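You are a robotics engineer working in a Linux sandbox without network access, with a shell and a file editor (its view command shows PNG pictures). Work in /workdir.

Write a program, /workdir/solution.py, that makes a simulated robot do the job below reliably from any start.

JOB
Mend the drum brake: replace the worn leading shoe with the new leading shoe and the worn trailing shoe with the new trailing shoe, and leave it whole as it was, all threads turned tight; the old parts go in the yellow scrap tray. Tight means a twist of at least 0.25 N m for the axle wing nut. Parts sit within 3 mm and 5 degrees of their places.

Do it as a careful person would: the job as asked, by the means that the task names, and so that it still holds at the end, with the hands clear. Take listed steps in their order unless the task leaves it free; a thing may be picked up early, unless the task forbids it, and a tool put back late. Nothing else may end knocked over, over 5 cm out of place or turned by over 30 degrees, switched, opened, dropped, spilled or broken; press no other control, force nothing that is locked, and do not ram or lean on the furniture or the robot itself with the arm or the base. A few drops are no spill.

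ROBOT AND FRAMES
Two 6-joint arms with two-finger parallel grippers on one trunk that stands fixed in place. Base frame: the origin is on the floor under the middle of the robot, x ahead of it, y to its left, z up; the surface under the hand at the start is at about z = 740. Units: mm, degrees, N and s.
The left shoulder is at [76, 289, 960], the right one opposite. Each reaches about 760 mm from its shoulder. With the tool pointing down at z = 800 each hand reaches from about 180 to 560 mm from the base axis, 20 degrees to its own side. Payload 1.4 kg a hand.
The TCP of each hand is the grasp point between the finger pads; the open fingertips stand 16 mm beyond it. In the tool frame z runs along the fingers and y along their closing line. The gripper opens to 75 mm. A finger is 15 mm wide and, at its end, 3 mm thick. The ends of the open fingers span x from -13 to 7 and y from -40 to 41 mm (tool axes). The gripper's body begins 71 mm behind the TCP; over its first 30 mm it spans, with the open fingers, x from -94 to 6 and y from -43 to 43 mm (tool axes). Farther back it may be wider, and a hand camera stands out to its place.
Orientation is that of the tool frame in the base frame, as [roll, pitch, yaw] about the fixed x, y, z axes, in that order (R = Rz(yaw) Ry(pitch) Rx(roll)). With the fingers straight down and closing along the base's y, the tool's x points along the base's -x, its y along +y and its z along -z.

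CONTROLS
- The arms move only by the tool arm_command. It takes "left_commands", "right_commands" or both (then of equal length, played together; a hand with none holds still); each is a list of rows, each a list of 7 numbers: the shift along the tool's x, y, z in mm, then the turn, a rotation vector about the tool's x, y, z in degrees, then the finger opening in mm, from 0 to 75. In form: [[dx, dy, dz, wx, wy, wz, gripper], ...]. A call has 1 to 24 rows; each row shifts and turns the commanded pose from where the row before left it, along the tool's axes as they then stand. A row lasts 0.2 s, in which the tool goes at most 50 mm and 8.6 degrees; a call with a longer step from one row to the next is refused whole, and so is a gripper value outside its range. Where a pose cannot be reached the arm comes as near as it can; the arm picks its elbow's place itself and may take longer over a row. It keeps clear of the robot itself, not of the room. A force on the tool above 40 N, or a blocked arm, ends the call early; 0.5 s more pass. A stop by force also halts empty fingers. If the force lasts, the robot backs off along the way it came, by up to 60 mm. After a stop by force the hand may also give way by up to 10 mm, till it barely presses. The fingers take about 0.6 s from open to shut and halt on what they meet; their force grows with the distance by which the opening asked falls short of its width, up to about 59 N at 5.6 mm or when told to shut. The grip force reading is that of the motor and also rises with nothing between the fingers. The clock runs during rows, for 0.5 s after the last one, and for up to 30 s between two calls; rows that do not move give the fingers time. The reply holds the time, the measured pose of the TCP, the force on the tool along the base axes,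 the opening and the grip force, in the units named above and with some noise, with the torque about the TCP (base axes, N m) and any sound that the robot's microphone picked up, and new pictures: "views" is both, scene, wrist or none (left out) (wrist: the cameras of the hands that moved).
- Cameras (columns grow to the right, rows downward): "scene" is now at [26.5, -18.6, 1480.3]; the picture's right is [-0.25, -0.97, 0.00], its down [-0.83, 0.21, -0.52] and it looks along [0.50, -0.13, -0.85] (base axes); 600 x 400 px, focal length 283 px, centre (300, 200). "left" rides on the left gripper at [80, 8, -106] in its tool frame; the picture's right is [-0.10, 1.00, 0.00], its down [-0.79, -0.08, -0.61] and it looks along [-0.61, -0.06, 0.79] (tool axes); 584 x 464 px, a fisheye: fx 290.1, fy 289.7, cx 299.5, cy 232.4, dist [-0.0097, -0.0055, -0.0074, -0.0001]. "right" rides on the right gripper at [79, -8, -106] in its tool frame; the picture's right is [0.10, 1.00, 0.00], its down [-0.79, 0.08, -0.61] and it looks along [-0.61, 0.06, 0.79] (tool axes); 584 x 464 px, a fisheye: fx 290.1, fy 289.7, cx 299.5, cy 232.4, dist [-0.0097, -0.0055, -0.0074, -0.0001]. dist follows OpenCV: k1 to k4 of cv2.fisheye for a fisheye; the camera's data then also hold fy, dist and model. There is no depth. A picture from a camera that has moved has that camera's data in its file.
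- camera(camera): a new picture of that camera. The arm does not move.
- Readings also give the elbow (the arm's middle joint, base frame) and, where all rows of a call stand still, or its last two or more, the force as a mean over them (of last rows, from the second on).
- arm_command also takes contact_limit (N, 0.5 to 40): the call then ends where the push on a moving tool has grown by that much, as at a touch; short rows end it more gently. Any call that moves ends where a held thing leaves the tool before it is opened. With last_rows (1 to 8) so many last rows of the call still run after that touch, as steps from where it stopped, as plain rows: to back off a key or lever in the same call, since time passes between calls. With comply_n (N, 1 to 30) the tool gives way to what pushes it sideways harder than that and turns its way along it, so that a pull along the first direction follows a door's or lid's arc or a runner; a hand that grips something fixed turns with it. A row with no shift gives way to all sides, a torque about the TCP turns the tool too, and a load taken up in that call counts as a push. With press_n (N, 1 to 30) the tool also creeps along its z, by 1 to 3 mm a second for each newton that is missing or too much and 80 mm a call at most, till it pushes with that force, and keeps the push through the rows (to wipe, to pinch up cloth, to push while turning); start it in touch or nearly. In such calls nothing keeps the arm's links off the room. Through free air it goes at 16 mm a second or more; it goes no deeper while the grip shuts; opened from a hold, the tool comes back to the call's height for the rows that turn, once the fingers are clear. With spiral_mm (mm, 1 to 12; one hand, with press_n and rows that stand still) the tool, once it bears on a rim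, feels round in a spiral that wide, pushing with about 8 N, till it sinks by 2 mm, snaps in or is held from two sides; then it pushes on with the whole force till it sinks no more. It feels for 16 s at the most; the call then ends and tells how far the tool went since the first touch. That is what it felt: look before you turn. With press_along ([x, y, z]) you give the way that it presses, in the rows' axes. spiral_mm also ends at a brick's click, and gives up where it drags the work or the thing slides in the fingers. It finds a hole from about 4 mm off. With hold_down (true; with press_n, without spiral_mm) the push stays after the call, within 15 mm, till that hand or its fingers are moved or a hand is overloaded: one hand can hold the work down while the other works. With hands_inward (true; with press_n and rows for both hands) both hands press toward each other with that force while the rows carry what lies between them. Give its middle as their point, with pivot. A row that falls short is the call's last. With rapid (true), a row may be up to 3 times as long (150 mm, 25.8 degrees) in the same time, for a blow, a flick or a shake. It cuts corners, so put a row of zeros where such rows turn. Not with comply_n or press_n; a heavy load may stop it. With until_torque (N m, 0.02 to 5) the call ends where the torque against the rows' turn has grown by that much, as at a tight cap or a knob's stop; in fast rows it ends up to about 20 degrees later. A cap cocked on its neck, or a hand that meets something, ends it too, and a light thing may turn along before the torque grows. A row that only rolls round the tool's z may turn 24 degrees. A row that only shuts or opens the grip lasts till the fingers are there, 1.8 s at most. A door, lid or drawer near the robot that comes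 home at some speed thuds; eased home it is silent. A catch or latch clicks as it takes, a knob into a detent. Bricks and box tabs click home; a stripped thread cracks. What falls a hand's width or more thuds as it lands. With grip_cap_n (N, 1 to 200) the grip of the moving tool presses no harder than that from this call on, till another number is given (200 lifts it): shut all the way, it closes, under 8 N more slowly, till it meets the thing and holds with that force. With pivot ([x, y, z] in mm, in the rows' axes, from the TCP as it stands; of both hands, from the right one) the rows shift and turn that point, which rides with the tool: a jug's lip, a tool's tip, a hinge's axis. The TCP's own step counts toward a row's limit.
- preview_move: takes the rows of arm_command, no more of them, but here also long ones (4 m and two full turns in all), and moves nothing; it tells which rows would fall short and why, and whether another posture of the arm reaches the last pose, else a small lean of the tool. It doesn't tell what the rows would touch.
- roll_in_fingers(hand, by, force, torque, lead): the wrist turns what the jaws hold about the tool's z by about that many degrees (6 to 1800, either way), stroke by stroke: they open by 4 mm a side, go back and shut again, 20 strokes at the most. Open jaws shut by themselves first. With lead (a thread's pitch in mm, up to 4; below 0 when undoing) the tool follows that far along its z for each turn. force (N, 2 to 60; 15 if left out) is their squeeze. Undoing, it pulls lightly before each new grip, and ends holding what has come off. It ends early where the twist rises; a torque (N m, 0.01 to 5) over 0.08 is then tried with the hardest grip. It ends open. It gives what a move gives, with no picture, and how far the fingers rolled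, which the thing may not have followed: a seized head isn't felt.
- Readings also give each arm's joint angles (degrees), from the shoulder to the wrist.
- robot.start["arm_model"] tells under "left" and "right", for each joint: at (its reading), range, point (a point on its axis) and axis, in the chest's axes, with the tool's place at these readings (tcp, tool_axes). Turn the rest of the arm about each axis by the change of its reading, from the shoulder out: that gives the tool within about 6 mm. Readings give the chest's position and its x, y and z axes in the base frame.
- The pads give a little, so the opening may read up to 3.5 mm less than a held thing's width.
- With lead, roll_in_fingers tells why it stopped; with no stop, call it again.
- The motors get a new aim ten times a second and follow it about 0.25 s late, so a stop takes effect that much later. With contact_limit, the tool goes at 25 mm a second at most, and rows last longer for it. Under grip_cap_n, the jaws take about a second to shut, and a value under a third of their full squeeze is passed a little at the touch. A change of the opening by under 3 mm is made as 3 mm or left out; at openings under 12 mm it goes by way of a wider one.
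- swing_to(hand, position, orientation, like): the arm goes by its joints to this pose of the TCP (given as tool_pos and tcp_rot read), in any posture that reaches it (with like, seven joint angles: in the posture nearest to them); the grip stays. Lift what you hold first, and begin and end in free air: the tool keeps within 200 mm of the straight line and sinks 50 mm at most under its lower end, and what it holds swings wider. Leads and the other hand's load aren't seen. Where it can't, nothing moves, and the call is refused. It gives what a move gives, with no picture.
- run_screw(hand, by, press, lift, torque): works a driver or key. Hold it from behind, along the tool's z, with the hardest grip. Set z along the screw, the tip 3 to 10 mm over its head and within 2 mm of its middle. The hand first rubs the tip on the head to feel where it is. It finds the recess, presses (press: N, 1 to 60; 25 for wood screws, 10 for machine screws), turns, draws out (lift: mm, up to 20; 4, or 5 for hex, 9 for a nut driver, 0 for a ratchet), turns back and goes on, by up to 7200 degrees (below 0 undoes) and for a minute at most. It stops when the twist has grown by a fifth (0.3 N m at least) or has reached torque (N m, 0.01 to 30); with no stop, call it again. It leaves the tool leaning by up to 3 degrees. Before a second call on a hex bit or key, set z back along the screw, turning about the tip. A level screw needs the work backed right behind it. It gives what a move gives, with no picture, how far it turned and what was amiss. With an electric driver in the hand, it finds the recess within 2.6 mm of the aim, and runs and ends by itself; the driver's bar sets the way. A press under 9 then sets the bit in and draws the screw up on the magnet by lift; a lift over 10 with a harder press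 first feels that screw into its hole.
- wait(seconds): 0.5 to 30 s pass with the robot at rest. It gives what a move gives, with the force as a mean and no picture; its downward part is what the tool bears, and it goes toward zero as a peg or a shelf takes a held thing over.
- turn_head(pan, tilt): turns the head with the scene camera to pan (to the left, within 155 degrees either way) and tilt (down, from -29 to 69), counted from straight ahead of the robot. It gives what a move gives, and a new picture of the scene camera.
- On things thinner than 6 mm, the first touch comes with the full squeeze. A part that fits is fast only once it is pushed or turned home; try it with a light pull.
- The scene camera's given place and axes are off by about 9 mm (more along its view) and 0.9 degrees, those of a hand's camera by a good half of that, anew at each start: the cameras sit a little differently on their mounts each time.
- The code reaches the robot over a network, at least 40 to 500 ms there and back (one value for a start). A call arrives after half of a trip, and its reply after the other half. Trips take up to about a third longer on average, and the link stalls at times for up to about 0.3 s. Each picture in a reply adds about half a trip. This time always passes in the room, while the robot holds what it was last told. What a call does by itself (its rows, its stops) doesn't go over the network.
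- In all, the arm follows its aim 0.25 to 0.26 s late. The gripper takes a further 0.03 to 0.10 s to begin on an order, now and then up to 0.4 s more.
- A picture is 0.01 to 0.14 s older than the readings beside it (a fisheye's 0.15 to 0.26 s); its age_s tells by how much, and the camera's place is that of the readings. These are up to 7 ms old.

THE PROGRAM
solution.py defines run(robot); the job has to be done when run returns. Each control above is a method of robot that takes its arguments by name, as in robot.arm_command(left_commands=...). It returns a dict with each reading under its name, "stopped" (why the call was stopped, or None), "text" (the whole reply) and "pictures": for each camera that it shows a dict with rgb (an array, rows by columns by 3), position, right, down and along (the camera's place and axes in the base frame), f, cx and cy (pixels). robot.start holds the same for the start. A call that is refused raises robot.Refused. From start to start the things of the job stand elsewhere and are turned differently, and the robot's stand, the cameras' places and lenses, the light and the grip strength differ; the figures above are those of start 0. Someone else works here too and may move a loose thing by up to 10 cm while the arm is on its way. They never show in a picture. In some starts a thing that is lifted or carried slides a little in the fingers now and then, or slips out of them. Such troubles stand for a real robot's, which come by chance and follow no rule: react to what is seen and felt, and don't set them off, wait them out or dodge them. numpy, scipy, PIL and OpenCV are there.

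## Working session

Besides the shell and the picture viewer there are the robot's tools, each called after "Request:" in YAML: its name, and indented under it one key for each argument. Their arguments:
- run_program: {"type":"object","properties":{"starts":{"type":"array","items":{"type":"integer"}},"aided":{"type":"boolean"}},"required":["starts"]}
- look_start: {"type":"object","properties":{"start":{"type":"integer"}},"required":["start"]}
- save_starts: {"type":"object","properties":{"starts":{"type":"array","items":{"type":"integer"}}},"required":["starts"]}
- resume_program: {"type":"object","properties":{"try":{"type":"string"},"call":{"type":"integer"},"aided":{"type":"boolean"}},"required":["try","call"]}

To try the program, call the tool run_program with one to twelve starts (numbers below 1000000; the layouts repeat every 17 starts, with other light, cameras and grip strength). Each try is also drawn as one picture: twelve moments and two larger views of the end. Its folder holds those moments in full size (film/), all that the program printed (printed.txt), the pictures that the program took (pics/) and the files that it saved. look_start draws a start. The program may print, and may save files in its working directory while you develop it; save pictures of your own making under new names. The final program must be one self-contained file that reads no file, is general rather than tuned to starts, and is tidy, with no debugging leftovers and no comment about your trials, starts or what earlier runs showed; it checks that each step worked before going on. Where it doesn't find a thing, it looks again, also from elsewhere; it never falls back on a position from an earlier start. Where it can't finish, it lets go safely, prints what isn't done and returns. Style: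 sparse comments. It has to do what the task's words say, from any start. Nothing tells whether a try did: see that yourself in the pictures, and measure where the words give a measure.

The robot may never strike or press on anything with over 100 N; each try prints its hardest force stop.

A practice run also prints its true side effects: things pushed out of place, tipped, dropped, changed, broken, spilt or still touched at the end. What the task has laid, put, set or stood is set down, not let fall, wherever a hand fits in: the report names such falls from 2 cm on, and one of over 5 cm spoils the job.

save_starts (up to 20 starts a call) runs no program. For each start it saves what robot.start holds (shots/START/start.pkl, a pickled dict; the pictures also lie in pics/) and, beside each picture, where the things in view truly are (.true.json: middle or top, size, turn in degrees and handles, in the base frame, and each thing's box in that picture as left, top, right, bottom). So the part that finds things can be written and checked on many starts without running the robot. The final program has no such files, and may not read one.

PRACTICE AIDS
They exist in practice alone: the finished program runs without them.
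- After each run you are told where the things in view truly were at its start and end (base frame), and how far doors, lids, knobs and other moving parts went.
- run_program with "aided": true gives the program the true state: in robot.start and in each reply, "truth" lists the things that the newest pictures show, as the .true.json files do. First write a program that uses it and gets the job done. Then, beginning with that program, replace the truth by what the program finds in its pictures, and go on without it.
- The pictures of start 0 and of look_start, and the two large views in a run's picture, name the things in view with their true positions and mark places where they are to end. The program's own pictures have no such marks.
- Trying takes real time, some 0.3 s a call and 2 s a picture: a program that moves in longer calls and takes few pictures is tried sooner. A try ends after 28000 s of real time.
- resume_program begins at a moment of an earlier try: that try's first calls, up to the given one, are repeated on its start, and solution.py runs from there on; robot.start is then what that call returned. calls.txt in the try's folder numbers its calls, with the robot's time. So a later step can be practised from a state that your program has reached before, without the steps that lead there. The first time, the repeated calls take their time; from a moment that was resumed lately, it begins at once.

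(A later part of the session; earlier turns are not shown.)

```bash
cd /workdir; wc -l src/* dev/*.py dev/*.sh; cat src/p0_geom.py src/p1_shape.py src/p2_models.py
```

```text
   163 src/p0_geom.py
   132 src/p1_shape.py
   100 src/p2_models.py
   185 src/p3_vision.py
   243 src/p4_robot.py
   525 src/p5_task.py
     6 dev/all.py
   155 dev/debug.py
    27 dev/f1.py
    17 dev/f2.py
   148 dev/fit0.py
    35 dev/geo.py
    16 dev/id3.py
    24 dev/ident.py
    30 dev/ident2.py
    29 dev/kin.py
    19 dev/lg.py
    43 dev/lib0.py
    34 dev/m_drum.py
    18 dev/m_drum2.py
    27 dev/m_fing.py
    48 dev/m_fing2.py
    40 dev/m_in.py
    21 dev/m_new.py
    18 dev/m_nut.py
    20 dev/m_nut2.py
    17 dev/mont.py
    20 dev/reach.py
    43 dev/rp.py
    18 dev/sharp.py
    32 dev/t1.py
    77 dev/v1.py
    35 dev/x1.py
    30 dev/x10.py
    40 dev/x11.py
    32 dev/x12.py
    22 dev/x13.py
    45 dev/x2.py
    22 dev/x3.py
    33 dev/x4.py
    19 dev/x5.py
    24 dev/x6.py
    10 dev/x7.py
    26 dev/x8.py
    22 dev/x9.py
     5 dev/build.sh
     3 dev/sum.sh
  2698 total
"""Change the shoes of a drum brake with two soft arms, guided by models fitted in the hand cameras."""
from contextlib import suppress
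from functools import partial

import cv2
import numpy as np
from scipy.spatial import ConvexHull
from scipy.spatial.transform import Rotation

TABLE = 740.0
DOWN = np.diag([-1.0, 1.0, -1.0])


class Trouble(Exception):
    """The job cannot go on."""


class Mishap(Exception):
    """A step went wrong and may be tried again."""


# ---------------------------------------------------------------- geometry

def rot(x=0.0, y=0.0, z=0.0):
    return Rotation.from_rotvec([x, y, z], degrees=True).as_matrix()


def rotvec(R):
    return Rotation.from_matrix(R).as_rotvec(degrees=True)


def pose(p=(0, 0, 0), R=None):
    T = np.eye(4)
    T[:3, 3] = p
    if R is not None:
        T[:3, :3] = R
    return T


def inv(T):
    return pose(-T[:3, :3].T @ T[:3, 3], T[:3, :3].T)


def apply(T, P):
    return np.asarray(P, float) @ T[:3, :3].T + T[:3, 3]


def shifted(T, d):
    return pose(T[:3, 3] + d, T[:3, :3])


def raised(T, dz):
    return shifted(T, [0, 0, dz])


def nudged(T, x):
    """T moved by a shift and a rotation vector, both in its own axes."""
    return T @ pose(x[:3], rot(*x[3:]))


def between(A, B):
    D = inv(A) @ B
    return np.r_[D[:3, 3], rotvec(D[:3, :3])]


def blend(A, B, t):
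    return pose(A[:3, 3] + t * (B[:3, 3] - A[:3, 3]), A[:3, :3] @ rot(*t * rotvec(A[:3, :3].T @ B[:3, :3])))


def stages(A, B, step, turn):
    way = between(A, B)
    n = int(max(1, np.ceil(norm(way[:3]) / step), np.ceil(norm(way[3:]) / turn)))
    return [blend(A, B, i / n) for i in range(1, n + 1)]


def turned(T, R, point):
    return pose(point + R @ (T[:3, 3] - point), R @ T[:3, :3])


def norm(v):
    return np.linalg.norm(v, axis=-1)


def wrap(a, period=360):
    return (a + period / 2) % period - period / 2


def polar(r, a):
    a = np.radians(a)
    return np.stack([r * np.cos(a), r * np.sin(a)], -1)


def bearing(v):
    return np.degrees(np.arctan2(v[1], v[0]))


def yaw_of(T):
    return np.degrees(np.arctan2(T[1, 0] - T[0, 1], T[0, 0] + T[1, 1]))


def tilt_of(T):
    return np.degrees(np.arccos(np.clip(T[2, 2], -1, 1)))


def tool(p, yaw, lean=0.0):
    """Fingers down, then leant away from the camera, which looks along the yaw."""
    return pose(p, rot(z=yaw) @ rot(y=-lean) @ DOWN)


def pinch(point, yaw, lean, back):
    """The tool with the low corner of its fingertips level with a point, and some way behind it."""
    return tool(np.subtract(point, [*polar(back, yaw), 0]), yaw, lean) @ pose([-6.1, 0, -16])


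def heading(T):
    return wrap(bearing(T[:3, 1]) - 90)


# ---------------------------------------------------------------- arm kinematics

SHOULDER, UPPER, FORE, LINK = 20.0, 264.0, 252.3, 74.1
WRIST, LENS = np.array([44.0, 0.0, 166.3]), np.array([80.0, 0.0, -106.0])
TOOL_LIMIT, LENS_LIMIT = (226, 850), (186, 875)  # x or z that must be passed to clear the robot's deck
STIFFNESS = np.array([75.0, 75, 75, 14, 14, 14])  # N m per radian
DRAG = np.array([0.2, 0.42, 0.27, 0.3, 0.3, 0.22])  # degrees by which friction holds each joint back


def arm_pose(base, q):
    """q: bearing, bends of the shoulder, elbow and wrist, swing and roll."""
    slopes = np.cumsum(q[1:4])
    out, up = np.array([UPPER, FORE, LINK]) @ polar(1, slopes)[:, ::-1]
    R = rot(z=q[0]) @ rot(y=slopes[2]) @ rot(x=q[4]) @ rot(z=-q[5])
    return pose(base + [*polar(SHOULDER + out, q[0]), up] + R @ WRIST, R)


def arm_angles(base, T):
    w = T[:3, 3] - T[:3, :3] @ WRIST - base
    az = bearing(w)
    R = rot(z=-az) @ T[:3, :3]
    link = bearing([R[2, 2], R[0, 2]]) % 360
    swing = -np.degrees(np.arcsin(np.clip(R[1, 2], -1, 1)))
    roll = -bearing((rot(x=-swing) @ rot(y=-link) @ R)[:, 0])
    v = np.array([w[2], norm(w[:2]) - SHOULDER]) - polar(LINK, link)
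    span = norm(v)
    bend = [np.degrees(np.arccos(np.clip((a * a + span * span - b * b) / (2 * a * span), -1, 1)))
            for a, b in ((UPPER, FORE), (FORE, UPPER))]
    return np.array([az, bearing(v) - bend[0], sum(bend), link - bearing(v) - bend[1], swing, roll]), span


def arm_slack(base, T):
    """How far a pose is from the arm's limits, in millimetres or degrees."""
    q, span = arm_angles(base, T)
    return min(UPPER + FORE - span, span - 150, 88 - abs(q[3] - 13.8), 80 - abs(q[4]), 118 - abs(q[5]),
               max(T[:3:2, 3] - TOOL_LIMIT), max(apply(T, LENS)[::2] - LENS_LIMIT))


def arm_yield(base, q, force, point):
    """By how many degrees the joints must aim ahead to exert a force at a point of the tool."""
    at = apply(arm_pose(base, q), point)
    work = np.array([(apply(arm_pose(base, q + 0.01 * e), point) - at) @ force for e in np.eye(6)])
    return np.degrees(work / 1000 / np.radians(0.01) / STIFFNESS)


# ---------------------------------------------------------------- shapes

SKIP, ANY, LIGHT, DARK, BLUE, WARM, RED, DOT = range(8)


def along(P, step, *tags):
    P = np.asarray(P, float)
    s = np.r_[0, np.cumsum(norm(np.diff(P, axis=0)))]
    n = max(2, int(s[-1] / step))
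    at = (np.arange(n) + 0.5) * s[-1] / n
    i = np.searchsorted(s, at) - 1
    T = (P[i + 1] - P[i]) / (s[i + 1] - s[i])[:, None]
    return np.c_[P[i] + T * (at - s[i])[:, None], T, np.tile(tags, (n, 1))]


class Shape:
    """Edges to look for and convex solids that may hide them.

    Outlines run anticlockwise; the kind of an edge tells how its inside differs from its outside.
    """

    def __init__(self, *parts):
        self.edges, self.tubes, self.solids = [], [], []
        for part in parts:
            self.edges += part.edges
            self.tubes += part.tubes
            self.solids += part.solids

    def moved(self, T):
        """A copy that is shifted, and turned about z or mirrored."""
        copy, R = Shape(), T[:3, :3]
        copy.edges, copy.tubes = ([np.c_[apply(T, E[:, :3]), E[:, 3:6] @ R.T * np.linalg.det(R), E[:, 6:]] for E in part]
                                  for part in (self.edges, self.tubes))
        for planes, circle in self.solids:
            normals = planes[:, :3] @ R.T
            copy.solids.append((np.c_[normals, planes[:, 3] + normals @ T[:3, 3]],
                                None if circle is None else np.r_[apply(T, [*circle[:2], 0])[:2], circle[2]]))
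        return copy

    def curve(self, P, front, back=None, step=2.5):
        self.edges.append(along(P, step, front, front if back is None else back))

    def tube(self, P, r, kind, step=2.0):
        self.tubes.append(along(P, step, r, kind))

    def line(self, a, b, front, back=None, cut=1.0, step=2.5):
        a, b = np.asarray(a, float), np.asarray(b, float)
        d = (b - a) / norm(b - a) * cut
        self.curve([a + d, b - d], front, back, step)

    def arc(self, c, r, z, front, back=None, span=(0, 360), step=2.5):
        self.curve(np.c_[c + polar(r, np.linspace(*span, 121)), np.full(121, z)], front, back, step)

    def outline(self, corners, z, front, back=None, cut=1.0, step=2.5):
        for a, b in zip(corners, np.roll(corners, -1, 0)):
            self.line([*a, z], [*b, z], front, back, cut, step)

    def dots(self, P):
        for t in ([1, 0, 0], [0, 1, 0]):
            self.edges.append(np.c_[P, np.tile([*t, DOT, DOT], (len(P), 1))])

    def cylinder(self, c, r, z0, z1, side=SKIP):
        self.solids.append((np.array([[0, 0, 1, z1], [0, 0, -1, -z0]], float), np.r_[c, r]))
        if side:
            self.tube([[*c, z0 + 1], [*c, z1 - 1]], r, side)

    def block(self, P):
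        planes = np.unique(np.round(ConvexHull(P).equations, 4), axis=0)
        self.solids.append((planes * [1, 1, 1, -1], None))

    def prism(self, corners, z0, z1):
        self.block([[*c, z] for c in corners for z in (z0, z1)])

    def band(self, r0, r1, span, z0, z1, pieces):
        cuts = np.linspace(*span, pieces + 1)
        for a, b in zip(cuts, cuts[1:]):
            inner = r0 / np.cos(np.radians(b - a) / 2)
            self.prism([polar(inner, a), polar(inner, b), *polar(r1, np.linspace(a, b, 3))], z0, z1)

    def seen_from(self, eye):
        E = np.vstack([np.zeros((0, 8))] + self.edges)
        facing = (np.cross(E[:, 3:6], [0, 0, 1]) * (eye - E[:, :3])).sum(1) > 0
        out = [np.c_[E[:, :6], np.where(facing, E[:, 6], E[:, 7])]]
        for tube in self.tubes:
            P, T, r = tube[:, :3], tube[:, 3:6], tube[:, 6:7]
            aside = np.cross(T, eye - P)
            sine = np.minimum(r / norm(aside)[:, None], 1)
            aside /= norm(aside)[:, None]
            for s in (1, -1):
                rim = P + r * (s * aside * np.sqrt(1 - sine ** 2) + np.cross(aside, T) * sine)
                out.append(np.c_[rim, s * T, tube[:, 7]])
        E = np.vstack(out)
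        E = E[(E[:, 6] != SKIP) & ~self.hides(E[:, :3], eye, -0.4)]
        return E[:, :3], E[:, 3:6], E[:, 6].astype(int)

    def hides(self, P, eye, grow):
        d = eye - P
        hidden = np.zeros(len(P), bool)
        for planes, circle in self.solids:
            rate = d @ planes[:, :3].T + 1e-9
            t = (planes[:, 3] + grow - P @ planes[:, :3].T) / rate
            lo, hi = np.where(rate < 0, t, 0).max(1), np.where(rate > 0, t, 1).min(1)
            if circle is not None:
                o = P[:, :2] - circle[:2]
                a, b = (d[:, :2] ** 2).sum(1) + 1e-9, (o * d[:, :2]).sum(1)
                root = np.sqrt(np.maximum(b * b - a * ((o * o).sum(1) - (circle[2] + grow) ** 2), 0))
                lo, hi = np.maximum(lo, (-b - root) / a), np.minimum(hi, (-b + root) / a)
            hidden |= hi > np.maximum(lo, 0)
        return hidden


def rectangle(x0, x1, y0, y1):
    return np.array([[x0, y0], [x1, y0], [x1, y1], [x0, y1]], float)


def finger_shape(width):
    shape = Shape()
    for s in (1, -1):
        def at(x, y, z):
            return [x, s * (width / 2 + y), z]
        chain = [at(-47.4, 0, -44.4), at(-7.5, 0, 15.4), at(6.1, 0, 16), at(6.1, 2.65, 16),
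                 at(6, 7.5, -10.8), at(6.5, 21.1, -44.4)]
        for a, b in zip(chain, chain[1:]):
            length = norm(np.subtract(a, b))
            shape.line(*((b, a) if s > 0 else (a, b)), DARK, cut=max(0.8, 0.12 * length), step=min(2, length / 9))
        shape.block(chain[1:5] + [at(-7.5, 2.65, 15.4), at(6, 0, -10.8), at(-25, 0, -10.8), at(-25, 6, -10.8)])
        shape.block([at(6, 0, -10.8), at(6, 7.5, -10.8), at(-25, 0, -10.8), at(-25, 6, -10.8)]
                    + [at(x, y, -71) for x in (7, -66) for y in (0, 33)])
    shape.prism(rectangle(-94, 7, -60, 60), -130, -62)
    return shape


# The brake's frame lies on the table under the axle, with the label toward -x.
DRUM_Z, SHOE_Z, SPRING_Z, NUT_Z, AXLE_TOP = 37.0, 45.0, 49.6, 97.0, 116.0
PITCH, THREAD = 1.5, 9.0
EYE, HOLE = np.array([36.0, 9.45]), np.array([-15.3, 30.8])
LOOP = np.array([[21.3, 0], [19.8, 8], [15.9, 14.8], [7, 20.5], [0, 21.8], [-8, 24.5], HOLE])


def base_shape():
    shape = Shape()
    shape.outline(rectangle(-75, 75, -80, 80), 12.2, SKIP, BLUE, cut=9, step=4)
    shape.outline(rectangle(-75, 75, -80, 80), 3, BLUE, SKIP, cut=9, step=4)
    shape.outline(rectangle(-72.9, -59, -42.7, 42.7), 12.4, WARM)
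    shape.prism(rectangle(-75, 75, -80, 80), 3, 12.2)
    shape.arc((0, 0), 60.1, 30.8, WARM, SKIP, step=4)
    shape.cylinder((0, 0), 60, 31, 35)
    return shape


def plate_shape():
    shape = base_shape()
    shape.arc((0, 0), 60.1, 35.8, ANY, LIGHT, step=4)
    shape.cylinder((0, 0), 5, 50, 95, ANY)
    shape.cylinder((0, 0), 5, 95, 116)
    return shape


def shoe_shape(side, new):
    """A shoe about the axle, eye toward +x, on the left for side 1."""
    shape, dark = Shape(), ANY if new else DARK
    shape.arc((0, 0), 43.9, 8.8, ANY, span=(22, 161))
    shape.arc((0, 0), 43.9, 2.4, SKIP, ANY, span=(32, 158))
    shape.arc((0, 0), 26.7, 2.4, ANY, span=(32, 152))
    shape.arc((0, 0), 26.7, -2.4, SKIP, ANY, span=(32, 152))
    shape.arc((0, 0), 48, 8.8, BLUE if new else ANY, span=(34, 148))
    for span in ((21, 33), (149, 163)):
        shape.arc((0, 0), 48, 8.8, ANY, dark, span=span)
        shape.arc((0, 0), 48, -8.8, dark, SKIP, span=span)
    shape.arc((0, 0), 51.8, 7.9, ANY, span=(35, 147))
    shape.arc((0, 0), 51.8, -7.9, dark, SKIP, span=(35, 147))
    for r, a in ((51.8, 34), (51.8, 148), (48, 20), (48, 164), (48, 148)):
        shape.line([*polar(r, a), -8], [*polar(r, a), 8], ANY)
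    shape.arc(EYE, 8.5, 8.6, ANY, step=2)
    shape.arc(EYE, 4.05, 8.6, ANY, step=1.5)
    shape.cylinder(EYE, 8.5, -8.6, 8.6, ANY)
    shape.arc(HOLE, 2.05, 2.4, DARK, step=1.2)
    pad = rectangle(-42.9, -29, 4.2, 11.8)
    shape.outline(pad, 8.7, ANY, step=2)
    shape.prism(pad, -8.7, 8.7)
    for corner in pad[:2]:
        shape.line([*corner, -8.7], [*corner, 8.7], ANY)
    shape.band(43.9, 48, (20, 164), -8.8, 8.8, 10)
    shape.band(47, 51.8, (34, 148), -7.9, 7.9, 8)
    shape.band(26.7, 45, (20, 164), -2.4, 2.4, 6)
    return shape.moved(np.diag([1, side, 1, 1]))


def spring_shape():
    shape = Shape()
    loop = np.vstack([LOOP[:0:-1] * [1, -1], LOOP])
    shape.tube(np.c_[loop, np.zeros(len(loop))], 1.7, RED)
    for end in loop[[0, -1]]:
        shape.tube([[*end, -8.5], [*end, -1]], 1.6, RED, 1)
    return shape


def drum_shape():
    shape = Shape()
    shape.arc((0, 0), 64, 24.2, SKIP, LIGHT)
    shape.arc((0, 0), 27, 56.4, LIGHT, SKIP)
    shape.cylinder((0, 0), 57, 0, 23)
    shape.cylinder((0, 0), 64, 21, 23.8)
    shape.cylinder((0, 0), 19, 28, 50, ANY)
    shape.cylinder((0, 0), 27, 50.5, 56.4)
    for r, z in ((60.7, 23.8), (23.4, 56.5)):
        shape.dots(np.c_[polar(r, np.arange(10, 360, 20)), np.full(18, z)])
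    return shape


def nut_shape():
    shape = Shape()
    shape.cylinder((0, 0), 9.6, 0, 13.8, ANY)
    shape.arc((0, 0), 9.6, 13.8, ANY, step=2)
    wing = np.array([[9.5, 3.3], [12.8, 4.3], [23.2, 14.1], [24, 21.6], [19.7, 24.3], [13.2, 21.1], [9.3, 15.6]])
    for s in (1, -1):
        shape.block([[s * r, y, z] for r, z in wing for y in (-2.2, 2.2)])
        for y in (-2.2, 2.2):
            for a, b in zip(wing, wing[1:]):
                shape.line([s * a[0], y, a[1]], [s * b[0], y, b[1]], ANY, cut=0.6, step=1.5)
        for r, z in wing[2:5]:
            shape.line([s * r, -2.2, z], [s * r, 2.2, z], ANY, cut=0.6, step=1.3)
    return shape


def box_shape(length, width, height):
    shape, corners = Shape(), rectangle(-length / 2, length / 2, -width / 2, width / 2)
    shape.outline(corners, height, SKIP, WARM, cut=12, step=5)
    shape.outline(corners, 1, WARM, SKIP, cut=12, step=5)
    return shape
```

```bash
cd /workdir; cat src/p3_vision.py
```

```text
# ---------------------------------------------------------------- pictures

SURE = 0.6  # the part of its edges that must be found before a thing counts as seen


class Picture:
    def __init__(self, data):
        self.rgb = data['rgb']
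        u, _, vt = np.linalg.svd(np.array([data['right'], data['down'], data['along']], float).T)
        self.place = pose(data['position'], u @ vt)
        self.f = np.array([data['f'], data.get('fy', data['f'])])
        self.centre = np.array([data['cx'], data['cy']])
        self.dist = np.r_[np.asarray(data['dist'])[::-1], 1] if 'dist' in data else None
        soft = cv2.GaussianBlur(self.rgb.astype(np.float32), (0, 0), 0.7)
        log = 100 * np.log(soft + 25)
        colour = cv2.GaussianBlur(log[..., :1] - log[..., :0:-1], (0, 0), 0.6) * [0.8, 1.2]
        grey = soft.mean(2)
        self.channels = np.dstack([100 * np.sqrt(grey / np.percentile(grey, 75) + 0.1) * 1.6, colour]).astype(np.float32)
        light = self.channels[..., 0]
        self.spots = cv2.GaussianBlur(light, (0, 0), 2.6) - cv2.GaussianBlur(light, (0, 0), 0.9)

    def project(self, Q):
        r = norm(Q[..., :2]) + 1e-9
        angle = np.arctan2(r, Q[..., 2])
        out = np.tan(np.minimum(angle, 1.5)) if self.dist is None else angle * np.polyval(self.dist, angle ** 2)
        return Q[..., :2] * (out / r)[..., None] * self.f + self.centre

    def ray(self, uv):
        m = (uv - self.centre) / self.f
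        r = norm(m) + 1e-9
        angle = np.arctan(r)
        for _ in range(0 if self.dist is None else 10):
            angle = r / np.polyval(self.dist, angle ** 2)
        return np.concatenate([m * (np.sin(angle) / r)[..., None], np.cos(angle)[..., None]], -1)

    def shows(self, uv, margin=4):
        inside = ((uv > margin) & (uv < np.array(self.rgb.shape[1::-1]) - 1 - margin)).all(-1)
        return inside if self.dist is None else inside & (norm(uv - self.centre) < 295)

    def edges(self, shape, M, others=()):
        """The shape's edge points in view, with their pixels and inward normals; M is its pose in the camera."""
        P, T, kind = shape.seen_from(inv(M)[:3, 3])
        Q = apply(M, P)
        uv = self.project(Q)
        ok = self.shows(uv)
        for other, N in others:
            ok &= ~other.hides(apply(inv(N), Q), inv(N)[:3, 3], 1.0)
        t = self.project(apply(M, P + 0.1 * T)) - uv
        n = t[:, ::-1] * [1, -1] / (norm(t)[:, None] + 1e-12)
        return P[ok], kind[ok], uv[ok], n[ok]

    def sample(self, image, uv):
        uv = uv.astype(np.float32)
        return cv2.remap(image, uv[..., 0], uv[..., 1], cv2.INTER_LINEAR, borderMode=cv2.BORDER_REPLICATE)

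    def match(self, kind, uv, n, reach):
        """For each point the distance along its normal to the best edge of its kind, and that edge's strength."""
        t = np.arange(-reach - 1, reach + 1.1, 0.5)
        line = uv[:, None] + n[:, None] * t[:, None]
        across = n[:, None, ::-1] * [1, -1]
        profile = sum(self.sample(self.channels, line + k * across) for k in (-1, 0, 1)) / 3
        g = contrast(profile[:, 2:] - profile[:, :-2], kind[:, None])
        t = t[2:-2]
        peak = (g[:, 1:-1] >= g[:, :-2]) & (g[:, 1:-1] > g[:, 2:]) & (g[:, 1:-1] > 0)
        k = (peak * np.sqrt(abs(g[:, 1:-1])) * np.exp(-(t / reach) ** 2)).argmax(1)
        i = np.arange(len(k))
        offset = t[k] + 0.5 * vertex(g[i, k], g[i, k + 1], g[i, k + 2])
        strength = g[i, k + 1] * peak[i, k]
        dot = np.flatnonzero(kind == DOT)
        if len(dot):
            t = np.arange(-np.ceil(reach) - 1, reach + 1.1)
            grid = np.stack(np.meshgrid(t, t), -1).reshape(-1, 2)
            g = self.sample(self.spots, np.round(uv[dot])[:, None] + grid)
            k = np.where(abs(grid).max(1) < t[-1], g, -99).argmax(1)
            i = np.arange(len(k))
            fine = np.stack([vertex(g[i, k - s], g[i, k], g[i, k + s]) for s in (1, len(t))], 1)
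            offset[dot] = ((np.round(uv[dot]) + grid[k] + fine - uv[dot]) * n[dot]).sum(1)
            strength[dot] = g[i, k] * (abs(fine).max(1) <= 0.5)
        return offset, strength


def vertex(a, b, c):
    return np.clip(0.5 * (a - c) / np.minimum(a - 2 * b + c, -1e-6), -1, 1)


def contrast(step, kind):
    light, warm, red = np.moveaxis(step, -1, 0)
    return np.select([kind == k for k in (ANY, LIGHT, DARK, BLUE, WARM, RED)],
                     [np.hypot(light, warm), light, -light, -warm, warm, red], 0)


class Fit:
    """A shape's pose in the camera, refined from a start and weighed against a prior."""

    def __init__(self, pics, shape, start, prior, spread, others=(), reaches=(6, 4, 3, 2, 2)):
        M, weight = start, np.linalg.inv(spread)
        self.pose, self.info, self.support, self.share = M, np.zeros((6, 6)), 0.0, 0.0
        for reach in reaches:
            P, kind, uv, n = pics[0].edges(shape, M, others)
            if len(P) < 20:
                return
            offset, strength = np.hstack([pic.match(kind, uv, n, reach) for pic in pics])
            P, uv, n = (np.tile(a, (len(pics), 1)) for a in (P, uv, n))
            trust = np.clip((strength - 1) / 5, 0, 1)

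            def miss(N):
                return ((pics[0].project(apply(N, P)) - uv) * n).sum(1) - offset

            for _ in range(3):
                r = miss(M)
                J = np.array([miss(nudged(M, 0.01 * e)) - r for e in np.eye(6)]).T / 0.01
                w = trust / (1 + (r / (0.3 * reach)) ** 2) ** 2
                self.info = J.T @ (J * w[:, None])
                M = nudged(M, -np.linalg.solve(self.info + weight, J.T @ (w * r) + weight @ between(prior, M)))
        self.pose, self.share = M, len(P) / len(shape.seen_from(inv(M)[:3, 3])[0])
        self.support = float(np.mean((strength > 1.8) & (abs(miss(M)) < 0.9)))


def scan(pic, shape, starts, radius, others=(), keep=3, least=20):
    """The best of the given poses, each slid across the picture by up to radius pixels."""
    slopes = [cv2.GaussianBlur(cv2.Sobel(pic.channels, cv2.CV_32F, *o) / 8, (0, 0), 1) for o in ((1, 0), (0, 1))]
    maps, found, radius = {}, [], int(radius)

    def evidence(kind, k):
        if (kind, k) not in maps:
            c, s = polar(1, k * 22.5)
            g = contrast(c * slopes[0] + s * slopes[1], kind) - abs(contrast(c * slopes[1] - s * slopes[0], kind))
            if kind == DOT:
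                g = pic.spots
            g = cv2.dilate(np.clip(g, 0, 4).astype(np.float32), np.ones((3, 3)))
            maps[kind, k] = np.pad(cv2.GaussianBlur(g, (0, 0), 1), radius)
        return maps[kind, k]

    for M in starts:
        P, kind, uv, n = pic.edges(shape, M, others)
        if len(P) < least:
            continue
        score = np.zeros((radius + 1, radius + 1), np.float32)
        picked = np.unique(np.linspace(0, len(P) - 1, 250).astype(int))
        sector = np.round(np.arctan2(n[:, 1], n[:, 0]) * 8 / np.pi).astype(int) % 16 * (kind < DOT)
        for i in picked:
            x, y = np.round(uv[i]).astype(int)
            score += evidence(kind[i], sector[i])[y:y + 2 * radius + 1:2, x:x + 2 * radius + 1:2]
        y, x = np.unravel_index(score.argmax(), score.shape)
        a, b = pic.ray(uv.mean(0)), pic.ray(uv.mean(0) + [2 * x - radius, 2 * y - radius])
        found.append((score[y, x] / max(len(picked), 40), pose(R=rot(*np.degrees(np.cross(a, b)))) @ M))
    return [M for _, M in sorted(found, key=lambda f: -f[0])[:keep]]


def variants(M, turns=(0,), depths=(1,)):
    return [pose(M[:3, 3] * d, M[:3, :3] @ rot(z=a)) for a in turns for d in depths]


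def best_fit(pic, shape, prior, spread, others, radius, tries):
    starts = [prior] + scan(pic, shape, tries, radius, others)
    return max((Fit([pic], shape, M, prior, spread, others) for M in starts), key=lambda f: f.support)


def search(pic, camera, thing, centre, reach, turns, others=(), share=0.8):
    """Where a thing lies on the table within reach of a point, or None."""
    eye, origin, spread = inv(camera), camera[:3, 3], np.diag([100, 100, 100, 25, 25, 64])

    def lying(p, yaw):
        return eye @ pose([*p[:2], TABLE], rot(z=yaw)) @ thing.rest

    def polish(shape, M):
        return best_fit(pic, shape, M, spread, others, 8, variants(M, range(-15, 16, 3), (0.97, 1, 1.03)))

    step = 55 * norm(origin - [*centre[:2], TABLE]) / pic.f[0]
    axis = np.linspace(-reach, reach, 2 * int(np.ceil(2 * reach / step)) + 1)[1::2]
    places = [p for p in (centre[:2] + [x, y] for x in axis for y in axis) if pic.shows(pic.project(lying(p, 0)[:3, 3]))]
    full = len(thing.shape.seen_from(inv(lying(centre, 0))[:3, 3])[0])
    hints, fits = [], []
    for M in scan(pic, thing.shape, [lying(p, a) for p in places for a in turns], 40, others, 40, 0.4 * full):
        T = camera @ M
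        p = origin + (T[:3, 3] - origin) * (TABLE + thing.rest[2, 3] - origin[2]) / (T[2, 3] - origin[2])
        if len(hints) < 8 and all(norm(p - q) > 15 or abs(wrap(yaw_of(T) - a)) > 25 for q, a in hints):
            hints.append((p, yaw_of(T)))
            fits.append(polish(thing.shape, lying(*hints[-1])))
    for fit in sorted(fits, key=lambda f: -f.support):
        if fit.support > SURE and fit.share > share and not (thing.twin and polish(thing.twin, fit.pose).support > fit.support):
            return camera @ fit.pose
    return None
```

```bash
cd /workdir; cat src/p4_robot.py
```

```text
# ---------------------------------------------------------------- what is known of arms and things

class Belief:
    """Kalman filter over the arms' errors and the places of the things on the table."""

    def __init__(self):
        self.x, self.P = np.zeros(0), np.zeros((0, 0))

    def add(self, sigma):
        index = len(self.x) + np.arange(len(sigma))
        self.x = np.r_[self.x, np.zeros(len(sigma))]
        self.P = np.pad(self.P, (0, len(sigma)))
        self.loosen(index, sigma)
        return index

    def loosen(self, index, sigma):
        self.P[index, index] += np.square(sigma)

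    def slope(self, predict, index):
        M, J = predict(), np.zeros((6, len(self.x)))
        for i in index:
            self.x[i] += 0.01
            J[:, i] = between(M, predict()) / 0.01
            self.x[i] -= 0.01
        return J

    def update(self, predict, J, fit):
        S = J @ self.P @ J.T
        gain = self.P @ J.T @ np.linalg.inv(S)
        for _ in range(4):
            self.x += gain @ between(predict(), fit.pose)
        self.P -= gain @ (S - np.linalg.inv(np.linalg.inv(S) + fit.info)) @ gain.T


class Thing:
    """Lies on the table, or sits in a host, where it belongs within some play of its home.

    It looks the same again after a turn by its period; a twin is a shape that it may be mistaken for.
    """

    def __init__(self, belief, name, shape, radius, height=0.0, play=(), rest=np.eye(4), weight=0.0, period=360, twin=None):
        self.belief, self.name, self.shape, self.period, self.twin = belief, name, shape, period, twin
        self.radius, self.play, self.rest, self.weight = radius, play, rest, weight
        self.home = self.seat = pose([0, 0, height])
        self.index = belief.add(np.zeros(6))
        self.origin = self.host = None

    def put(self, T, across, height=0.5, tilt=0.2, turn=3.0):
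        self.origin, self.host = T, None
        self.belief.x[self.index] = 0
        self.belief.P[self.index] = self.belief.P[:, self.index] = 0
        self.belief.loosen(self.index, [across, across, height, tilt, tilt, turn])

    @property
    def pose(self):
        return self.host.pose @ self.seat if self.host else nudged(self.origin, self.belief.x[self.index])

    @property
    def seated(self):
        return bool(self.host) and all(norm(off) < play for off, play in zip(np.split(between(self.home, self.seat), [2, 3, 5]), self.play))


class Hand:
    def __init__(self, robot, side, belief):
        self.robot, self.side, self.belief = robot, side, belief
        self.sign = 1 if side == 'left' else -1
        self.base = np.array([60, 300 * self.sign, 0]) + robot.start['chest position']
        self.index = belief.add([0.8, 1.3, 1.5, 2.5, 2, 2.5, 3, 3, 3, 0.5, 0.5, 0.5])
        self.reading = None
        self.note(robot.start)
        self.grip = self.opening = 75
        self.aim, self.trim = self.angles, np.zeros(6)
        self.load, self.held, self.in_hand = 0.0, None, None
        self.picture = Picture(robot.start['pictures'][side])
        self.mount = inv(self.reading) @ self.picture.place

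    def note(self, reply):
        R = Rotation.from_euler('xyz', reply[self.side + '_tcp_rot'], degrees=True).as_matrix()
        T = pose(reply[self.side + '_tool_pos'], R)
        if self.reading is not None:
            way = between(self.reading, T)
            far = norm(way[:3]) + 2 * norm(way[3:])
            self.belief.loosen(self.index[6:], np.sqrt(0.1 + far / 100) * np.array([1, 1, 1, 0.2, 0.2, 0.2]))
        self.reading = T
        self.angles = arm_angles(self.base, T)[0]
        self.width = reply[self.side + '_gripper_width']
        self.twist = reply[self.side + '_moment'][2]
        return reply

    def true_pose(self, angles):
        e = self.belief.x[self.index]
        return shifted(arm_pose(self.base, angles + e[:6]), e[6:9]) @ pose(R=rot(*e[9:]))

    @property
    def pose(self):
        return self.true_pose(self.angles) @ inv(arm_pose(self.base, self.angles)) @ self.reading

    def reading_for(self, T):
        guess = T
        for _ in range(4):
            angles = arm_angles(self.base, guess)[0]
            guess = T @ inv(self.true_pose(angles)) @ arm_pose(self.base, angles)
        return guess

    def slack(self, T):
        return arm_slack(self.base, self.reading_for(T))

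    def eased(self, T, margin=5):
        """T, leant toward the shoulder just enough to be within reach."""
        axis = np.r_[polar(1, bearing(T[:3, 3] - self.base) - 90), 0]
        for tilt in range(45):
            leant = turned(T, rot(*axis * tilt), T[:3, 3])
            if self.slack(leant) >= margin:
                return leant
        return T

    def angles_for(self, T):
        return arm_angles(self.base, self.reading_for(T))[0]

    def viewpoint(self, point, distance):
        """A pose from which the camera sees a point clear of the fingers."""
        ray = apply(self.mount, [0, *polar(distance, 110)])
        views = [tool(point, bearing(point - self.base), lean) @ pose(-ray) for lean in range(6, 40, 2)]
        return max(views, key=lambda T: min(self.slack(T), 5))

    def drive(self, aims, **options):
        """Command joint angles in turn; tells whether a stop on torque came first."""
        poses = [arm_pose(self.base, self.aim)]
        for q in aims:
            poses += stages(poses[-1], arm_pose(self.base, q), *((140, 25) if options.get('rapid') else (45, 8.2)))
        rows = [[*map(float, between(A, B)), float(self.grip)] for A, B in zip(poses, poses[1:])]
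        self.aim = aims[-1]
        for i in range(0, len(rows), 24):
            reply = self.note(self.robot.arm_command(**{self.side + '_commands': rows[i:i + 24]}, **options))
            why = reply['stopped']
            if why or any('out of reach' in key for key in reply):
                self.aim, self.trim = self.angles, np.zeros(6)
                if why and not ('until_torque' in options and 'torque' in why):
                    raise Mishap(why)
                return bool(why)
        return False

    def follow(self, path, step=30.0, turn=7.5, push=(0, 0, 0), **options):
        """Go through true poses in straight legs, aiming ahead by what friction, load and push take."""
        poses = [self.pose]
        for goal in path:
            poses += stages(poses[-1], goal, step, turn)
        qs = np.array([self.angles] + [self.angles_for(T) for T in poses[1:]])
        force = np.add(push, [0, 0, self.load])
        aims = [q + self.trim + arm_yield(self.base, q, force, np.zeros(3)) for q in qs[1:]]
        lead = np.clip(25 * np.diff(qs, axis=0), -0.7 * DRAG, 0.7 * DRAG)
        quiver = aims[-1] + np.outer([1, -1, 0], [0.02, 0, 0, 0, 0, 0])
        return self.drive([*(aims + lead), *quiver], **options)

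    def go(self, *path, within=None, **options):
        self.follow(path, **options)
        for _ in range(6 if within else 0):
            if norm(between(self.pose, path[-1]) * [1, 1, 0.5, 0.5, 0.5, 0.5]) < within:
                break
            self.trim = np.clip(self.trim + 0.35 * (self.angles_for(path[-1]) - self.angles), -2, 2)
            self.follow(path[-1:], **options)
        if norm(between(self.pose, path[-1])[:3]) > 20:
            raise Mishap('the %s hand is held up' % self.side)

    def travel(self, goal):
        """Rise above everything on the table, and cross to a goal or to the place over it."""
        level = TABLE + 155 + (0.55 * self.held.radius if self.held else 0)
        here = self.pose
        top, over = (raised(T, max(0, level - T[2, 3])) for T in (here, goal))
        self.aim, self.trim = self.aim - self.trim, np.zeros(6)
        way = stages(here, top, 30, 7.5) + stages(self.eased(top), self.eased(over), 40, 7.5)
        self.go(*[self.eased(T) for T in way], step=45)
        drift = self.angles + arm_yield(self.base, self.angles, [0, 0, self.load], np.zeros(3)) - self.aim
        self.aim = self.aim + drift - 0.8 * np.clip(drift, -DRAG, DRAG)

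    def withdraw(self):
        self.travel(tool([335, 290 * self.sign, 1000], 0))

    def set_grip(self, opening, force=None):
        self.grip = opening
        self.drive([self.aim], **({} if force is None else {'grip_cap_n': force}))
        return self.width

    def snap(self):
        self.note(self.robot.wait(seconds=0.5))
        return Picture(self.robot.camera(camera=self.side)['pictures'][self.side])

    def calibrate(self, pics):
        """Find how the camera sits on its mount from the outline of the open fingers."""
        shape, prior = finger_shape(self.width), inv(self.mount)
        shape.solids = []
        P, _, _, n = pics[0].edges(shape, prior)
        axis = np.arange(-13, 13.1, 1.3)
        shifts = np.stack(np.meshgrid(axis, axis, axis), -1).reshape(-1, 1, 3)
        uv = pics[0].project(apply(prior, P + shifts))
        score = 0
        for pic in pics:
            light = cv2.GaussianBlur(pic.channels[..., 0], (0, 0), 1.2)
            score = score + np.clip(pic.sample(light, uv - n) - pic.sample(light, uv + n), -2, 8).sum(1)
        fit = Fit(pics, shape, prior @ pose(shifts[score.argmax(), 0]), prior, np.diag([16, 16, 16, 0.05, 0.05, 0.05]),
                  reaches=(3, 3, 2, 2))
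        self.mount = inv(fit.pose)
        return fit.support

    @property
    def camera(self):
        return self.pose @ self.mount

    def blockers(self, *things):
        """What may hide things from the camera: the fingers, what they hold, and the things given."""
        others = [(finger_shape(self.width), inv(self.mount))]
        others += [(self.held.shape, inv(self.mount) @ self.in_hand)] if self.held else []
        return others + [(thing.shape, inv(self.camera) @ thing.pose) for thing in things]

    def locate(self, thing, pic, hiding=()):
        """Fit a resting thing near its expected place, and learn from it."""
        def predict():
            return inv(self.camera) @ thing.pose

        prior, J = predict(), self.belief.slope(predict, np.r_[self.index, thing.index])
        spread = J @ self.belief.P @ J.T
        radius = np.clip(2 * np.sqrt(np.trace(spread[:3, :3])) * pic.f[0] / norm(prior[:3, 3]), 8, 60)
        count = min(int(np.sqrt(spread[5, 5]) / 2), 4)
        tries = variants(prior, range(-4 * count, 4 * count + 1, 4), (0.94, 0.97, 1, 1.03, 1.06) if radius > 20 else (1,))
        fit = best_fit(pic, thing.shape, prior, spread, self.blockers(*hiding), radius, tries)
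        if fit.support > SURE:
            self.belief.update(predict, J, fit)
        return fit.support > SURE

    def inspect(self, pic, others=()):
        """Fit the held thing; tells whether it is still there."""
        eye, shape, others = inv(self.mount), self.held.shape, self.blockers()[:1] + list(others)
        prior = eye @ self.in_hand
        fit = best_fit(pic, shape, prior, np.diag([4, 4, 4, 25, 25, 25]), others, 10, [prior])
        if fit.support < 0.65:
            swung = [eye @ turned(self.in_hand, rot(y=a), [0, 0, 10]) for a in range(-40, 41, 4)]
            slid = best_fit(pic, shape, prior, np.diag([64, 64, 64, 400, 400, 400]), others, 24, swung)
            fit = slid if slid.support > max(fit.support + 0.1, 0.55) else fit
        if fit.support > 0.45:
            self.in_hand = self.mount @ fit.pose
        return fit.support > 0.45
```

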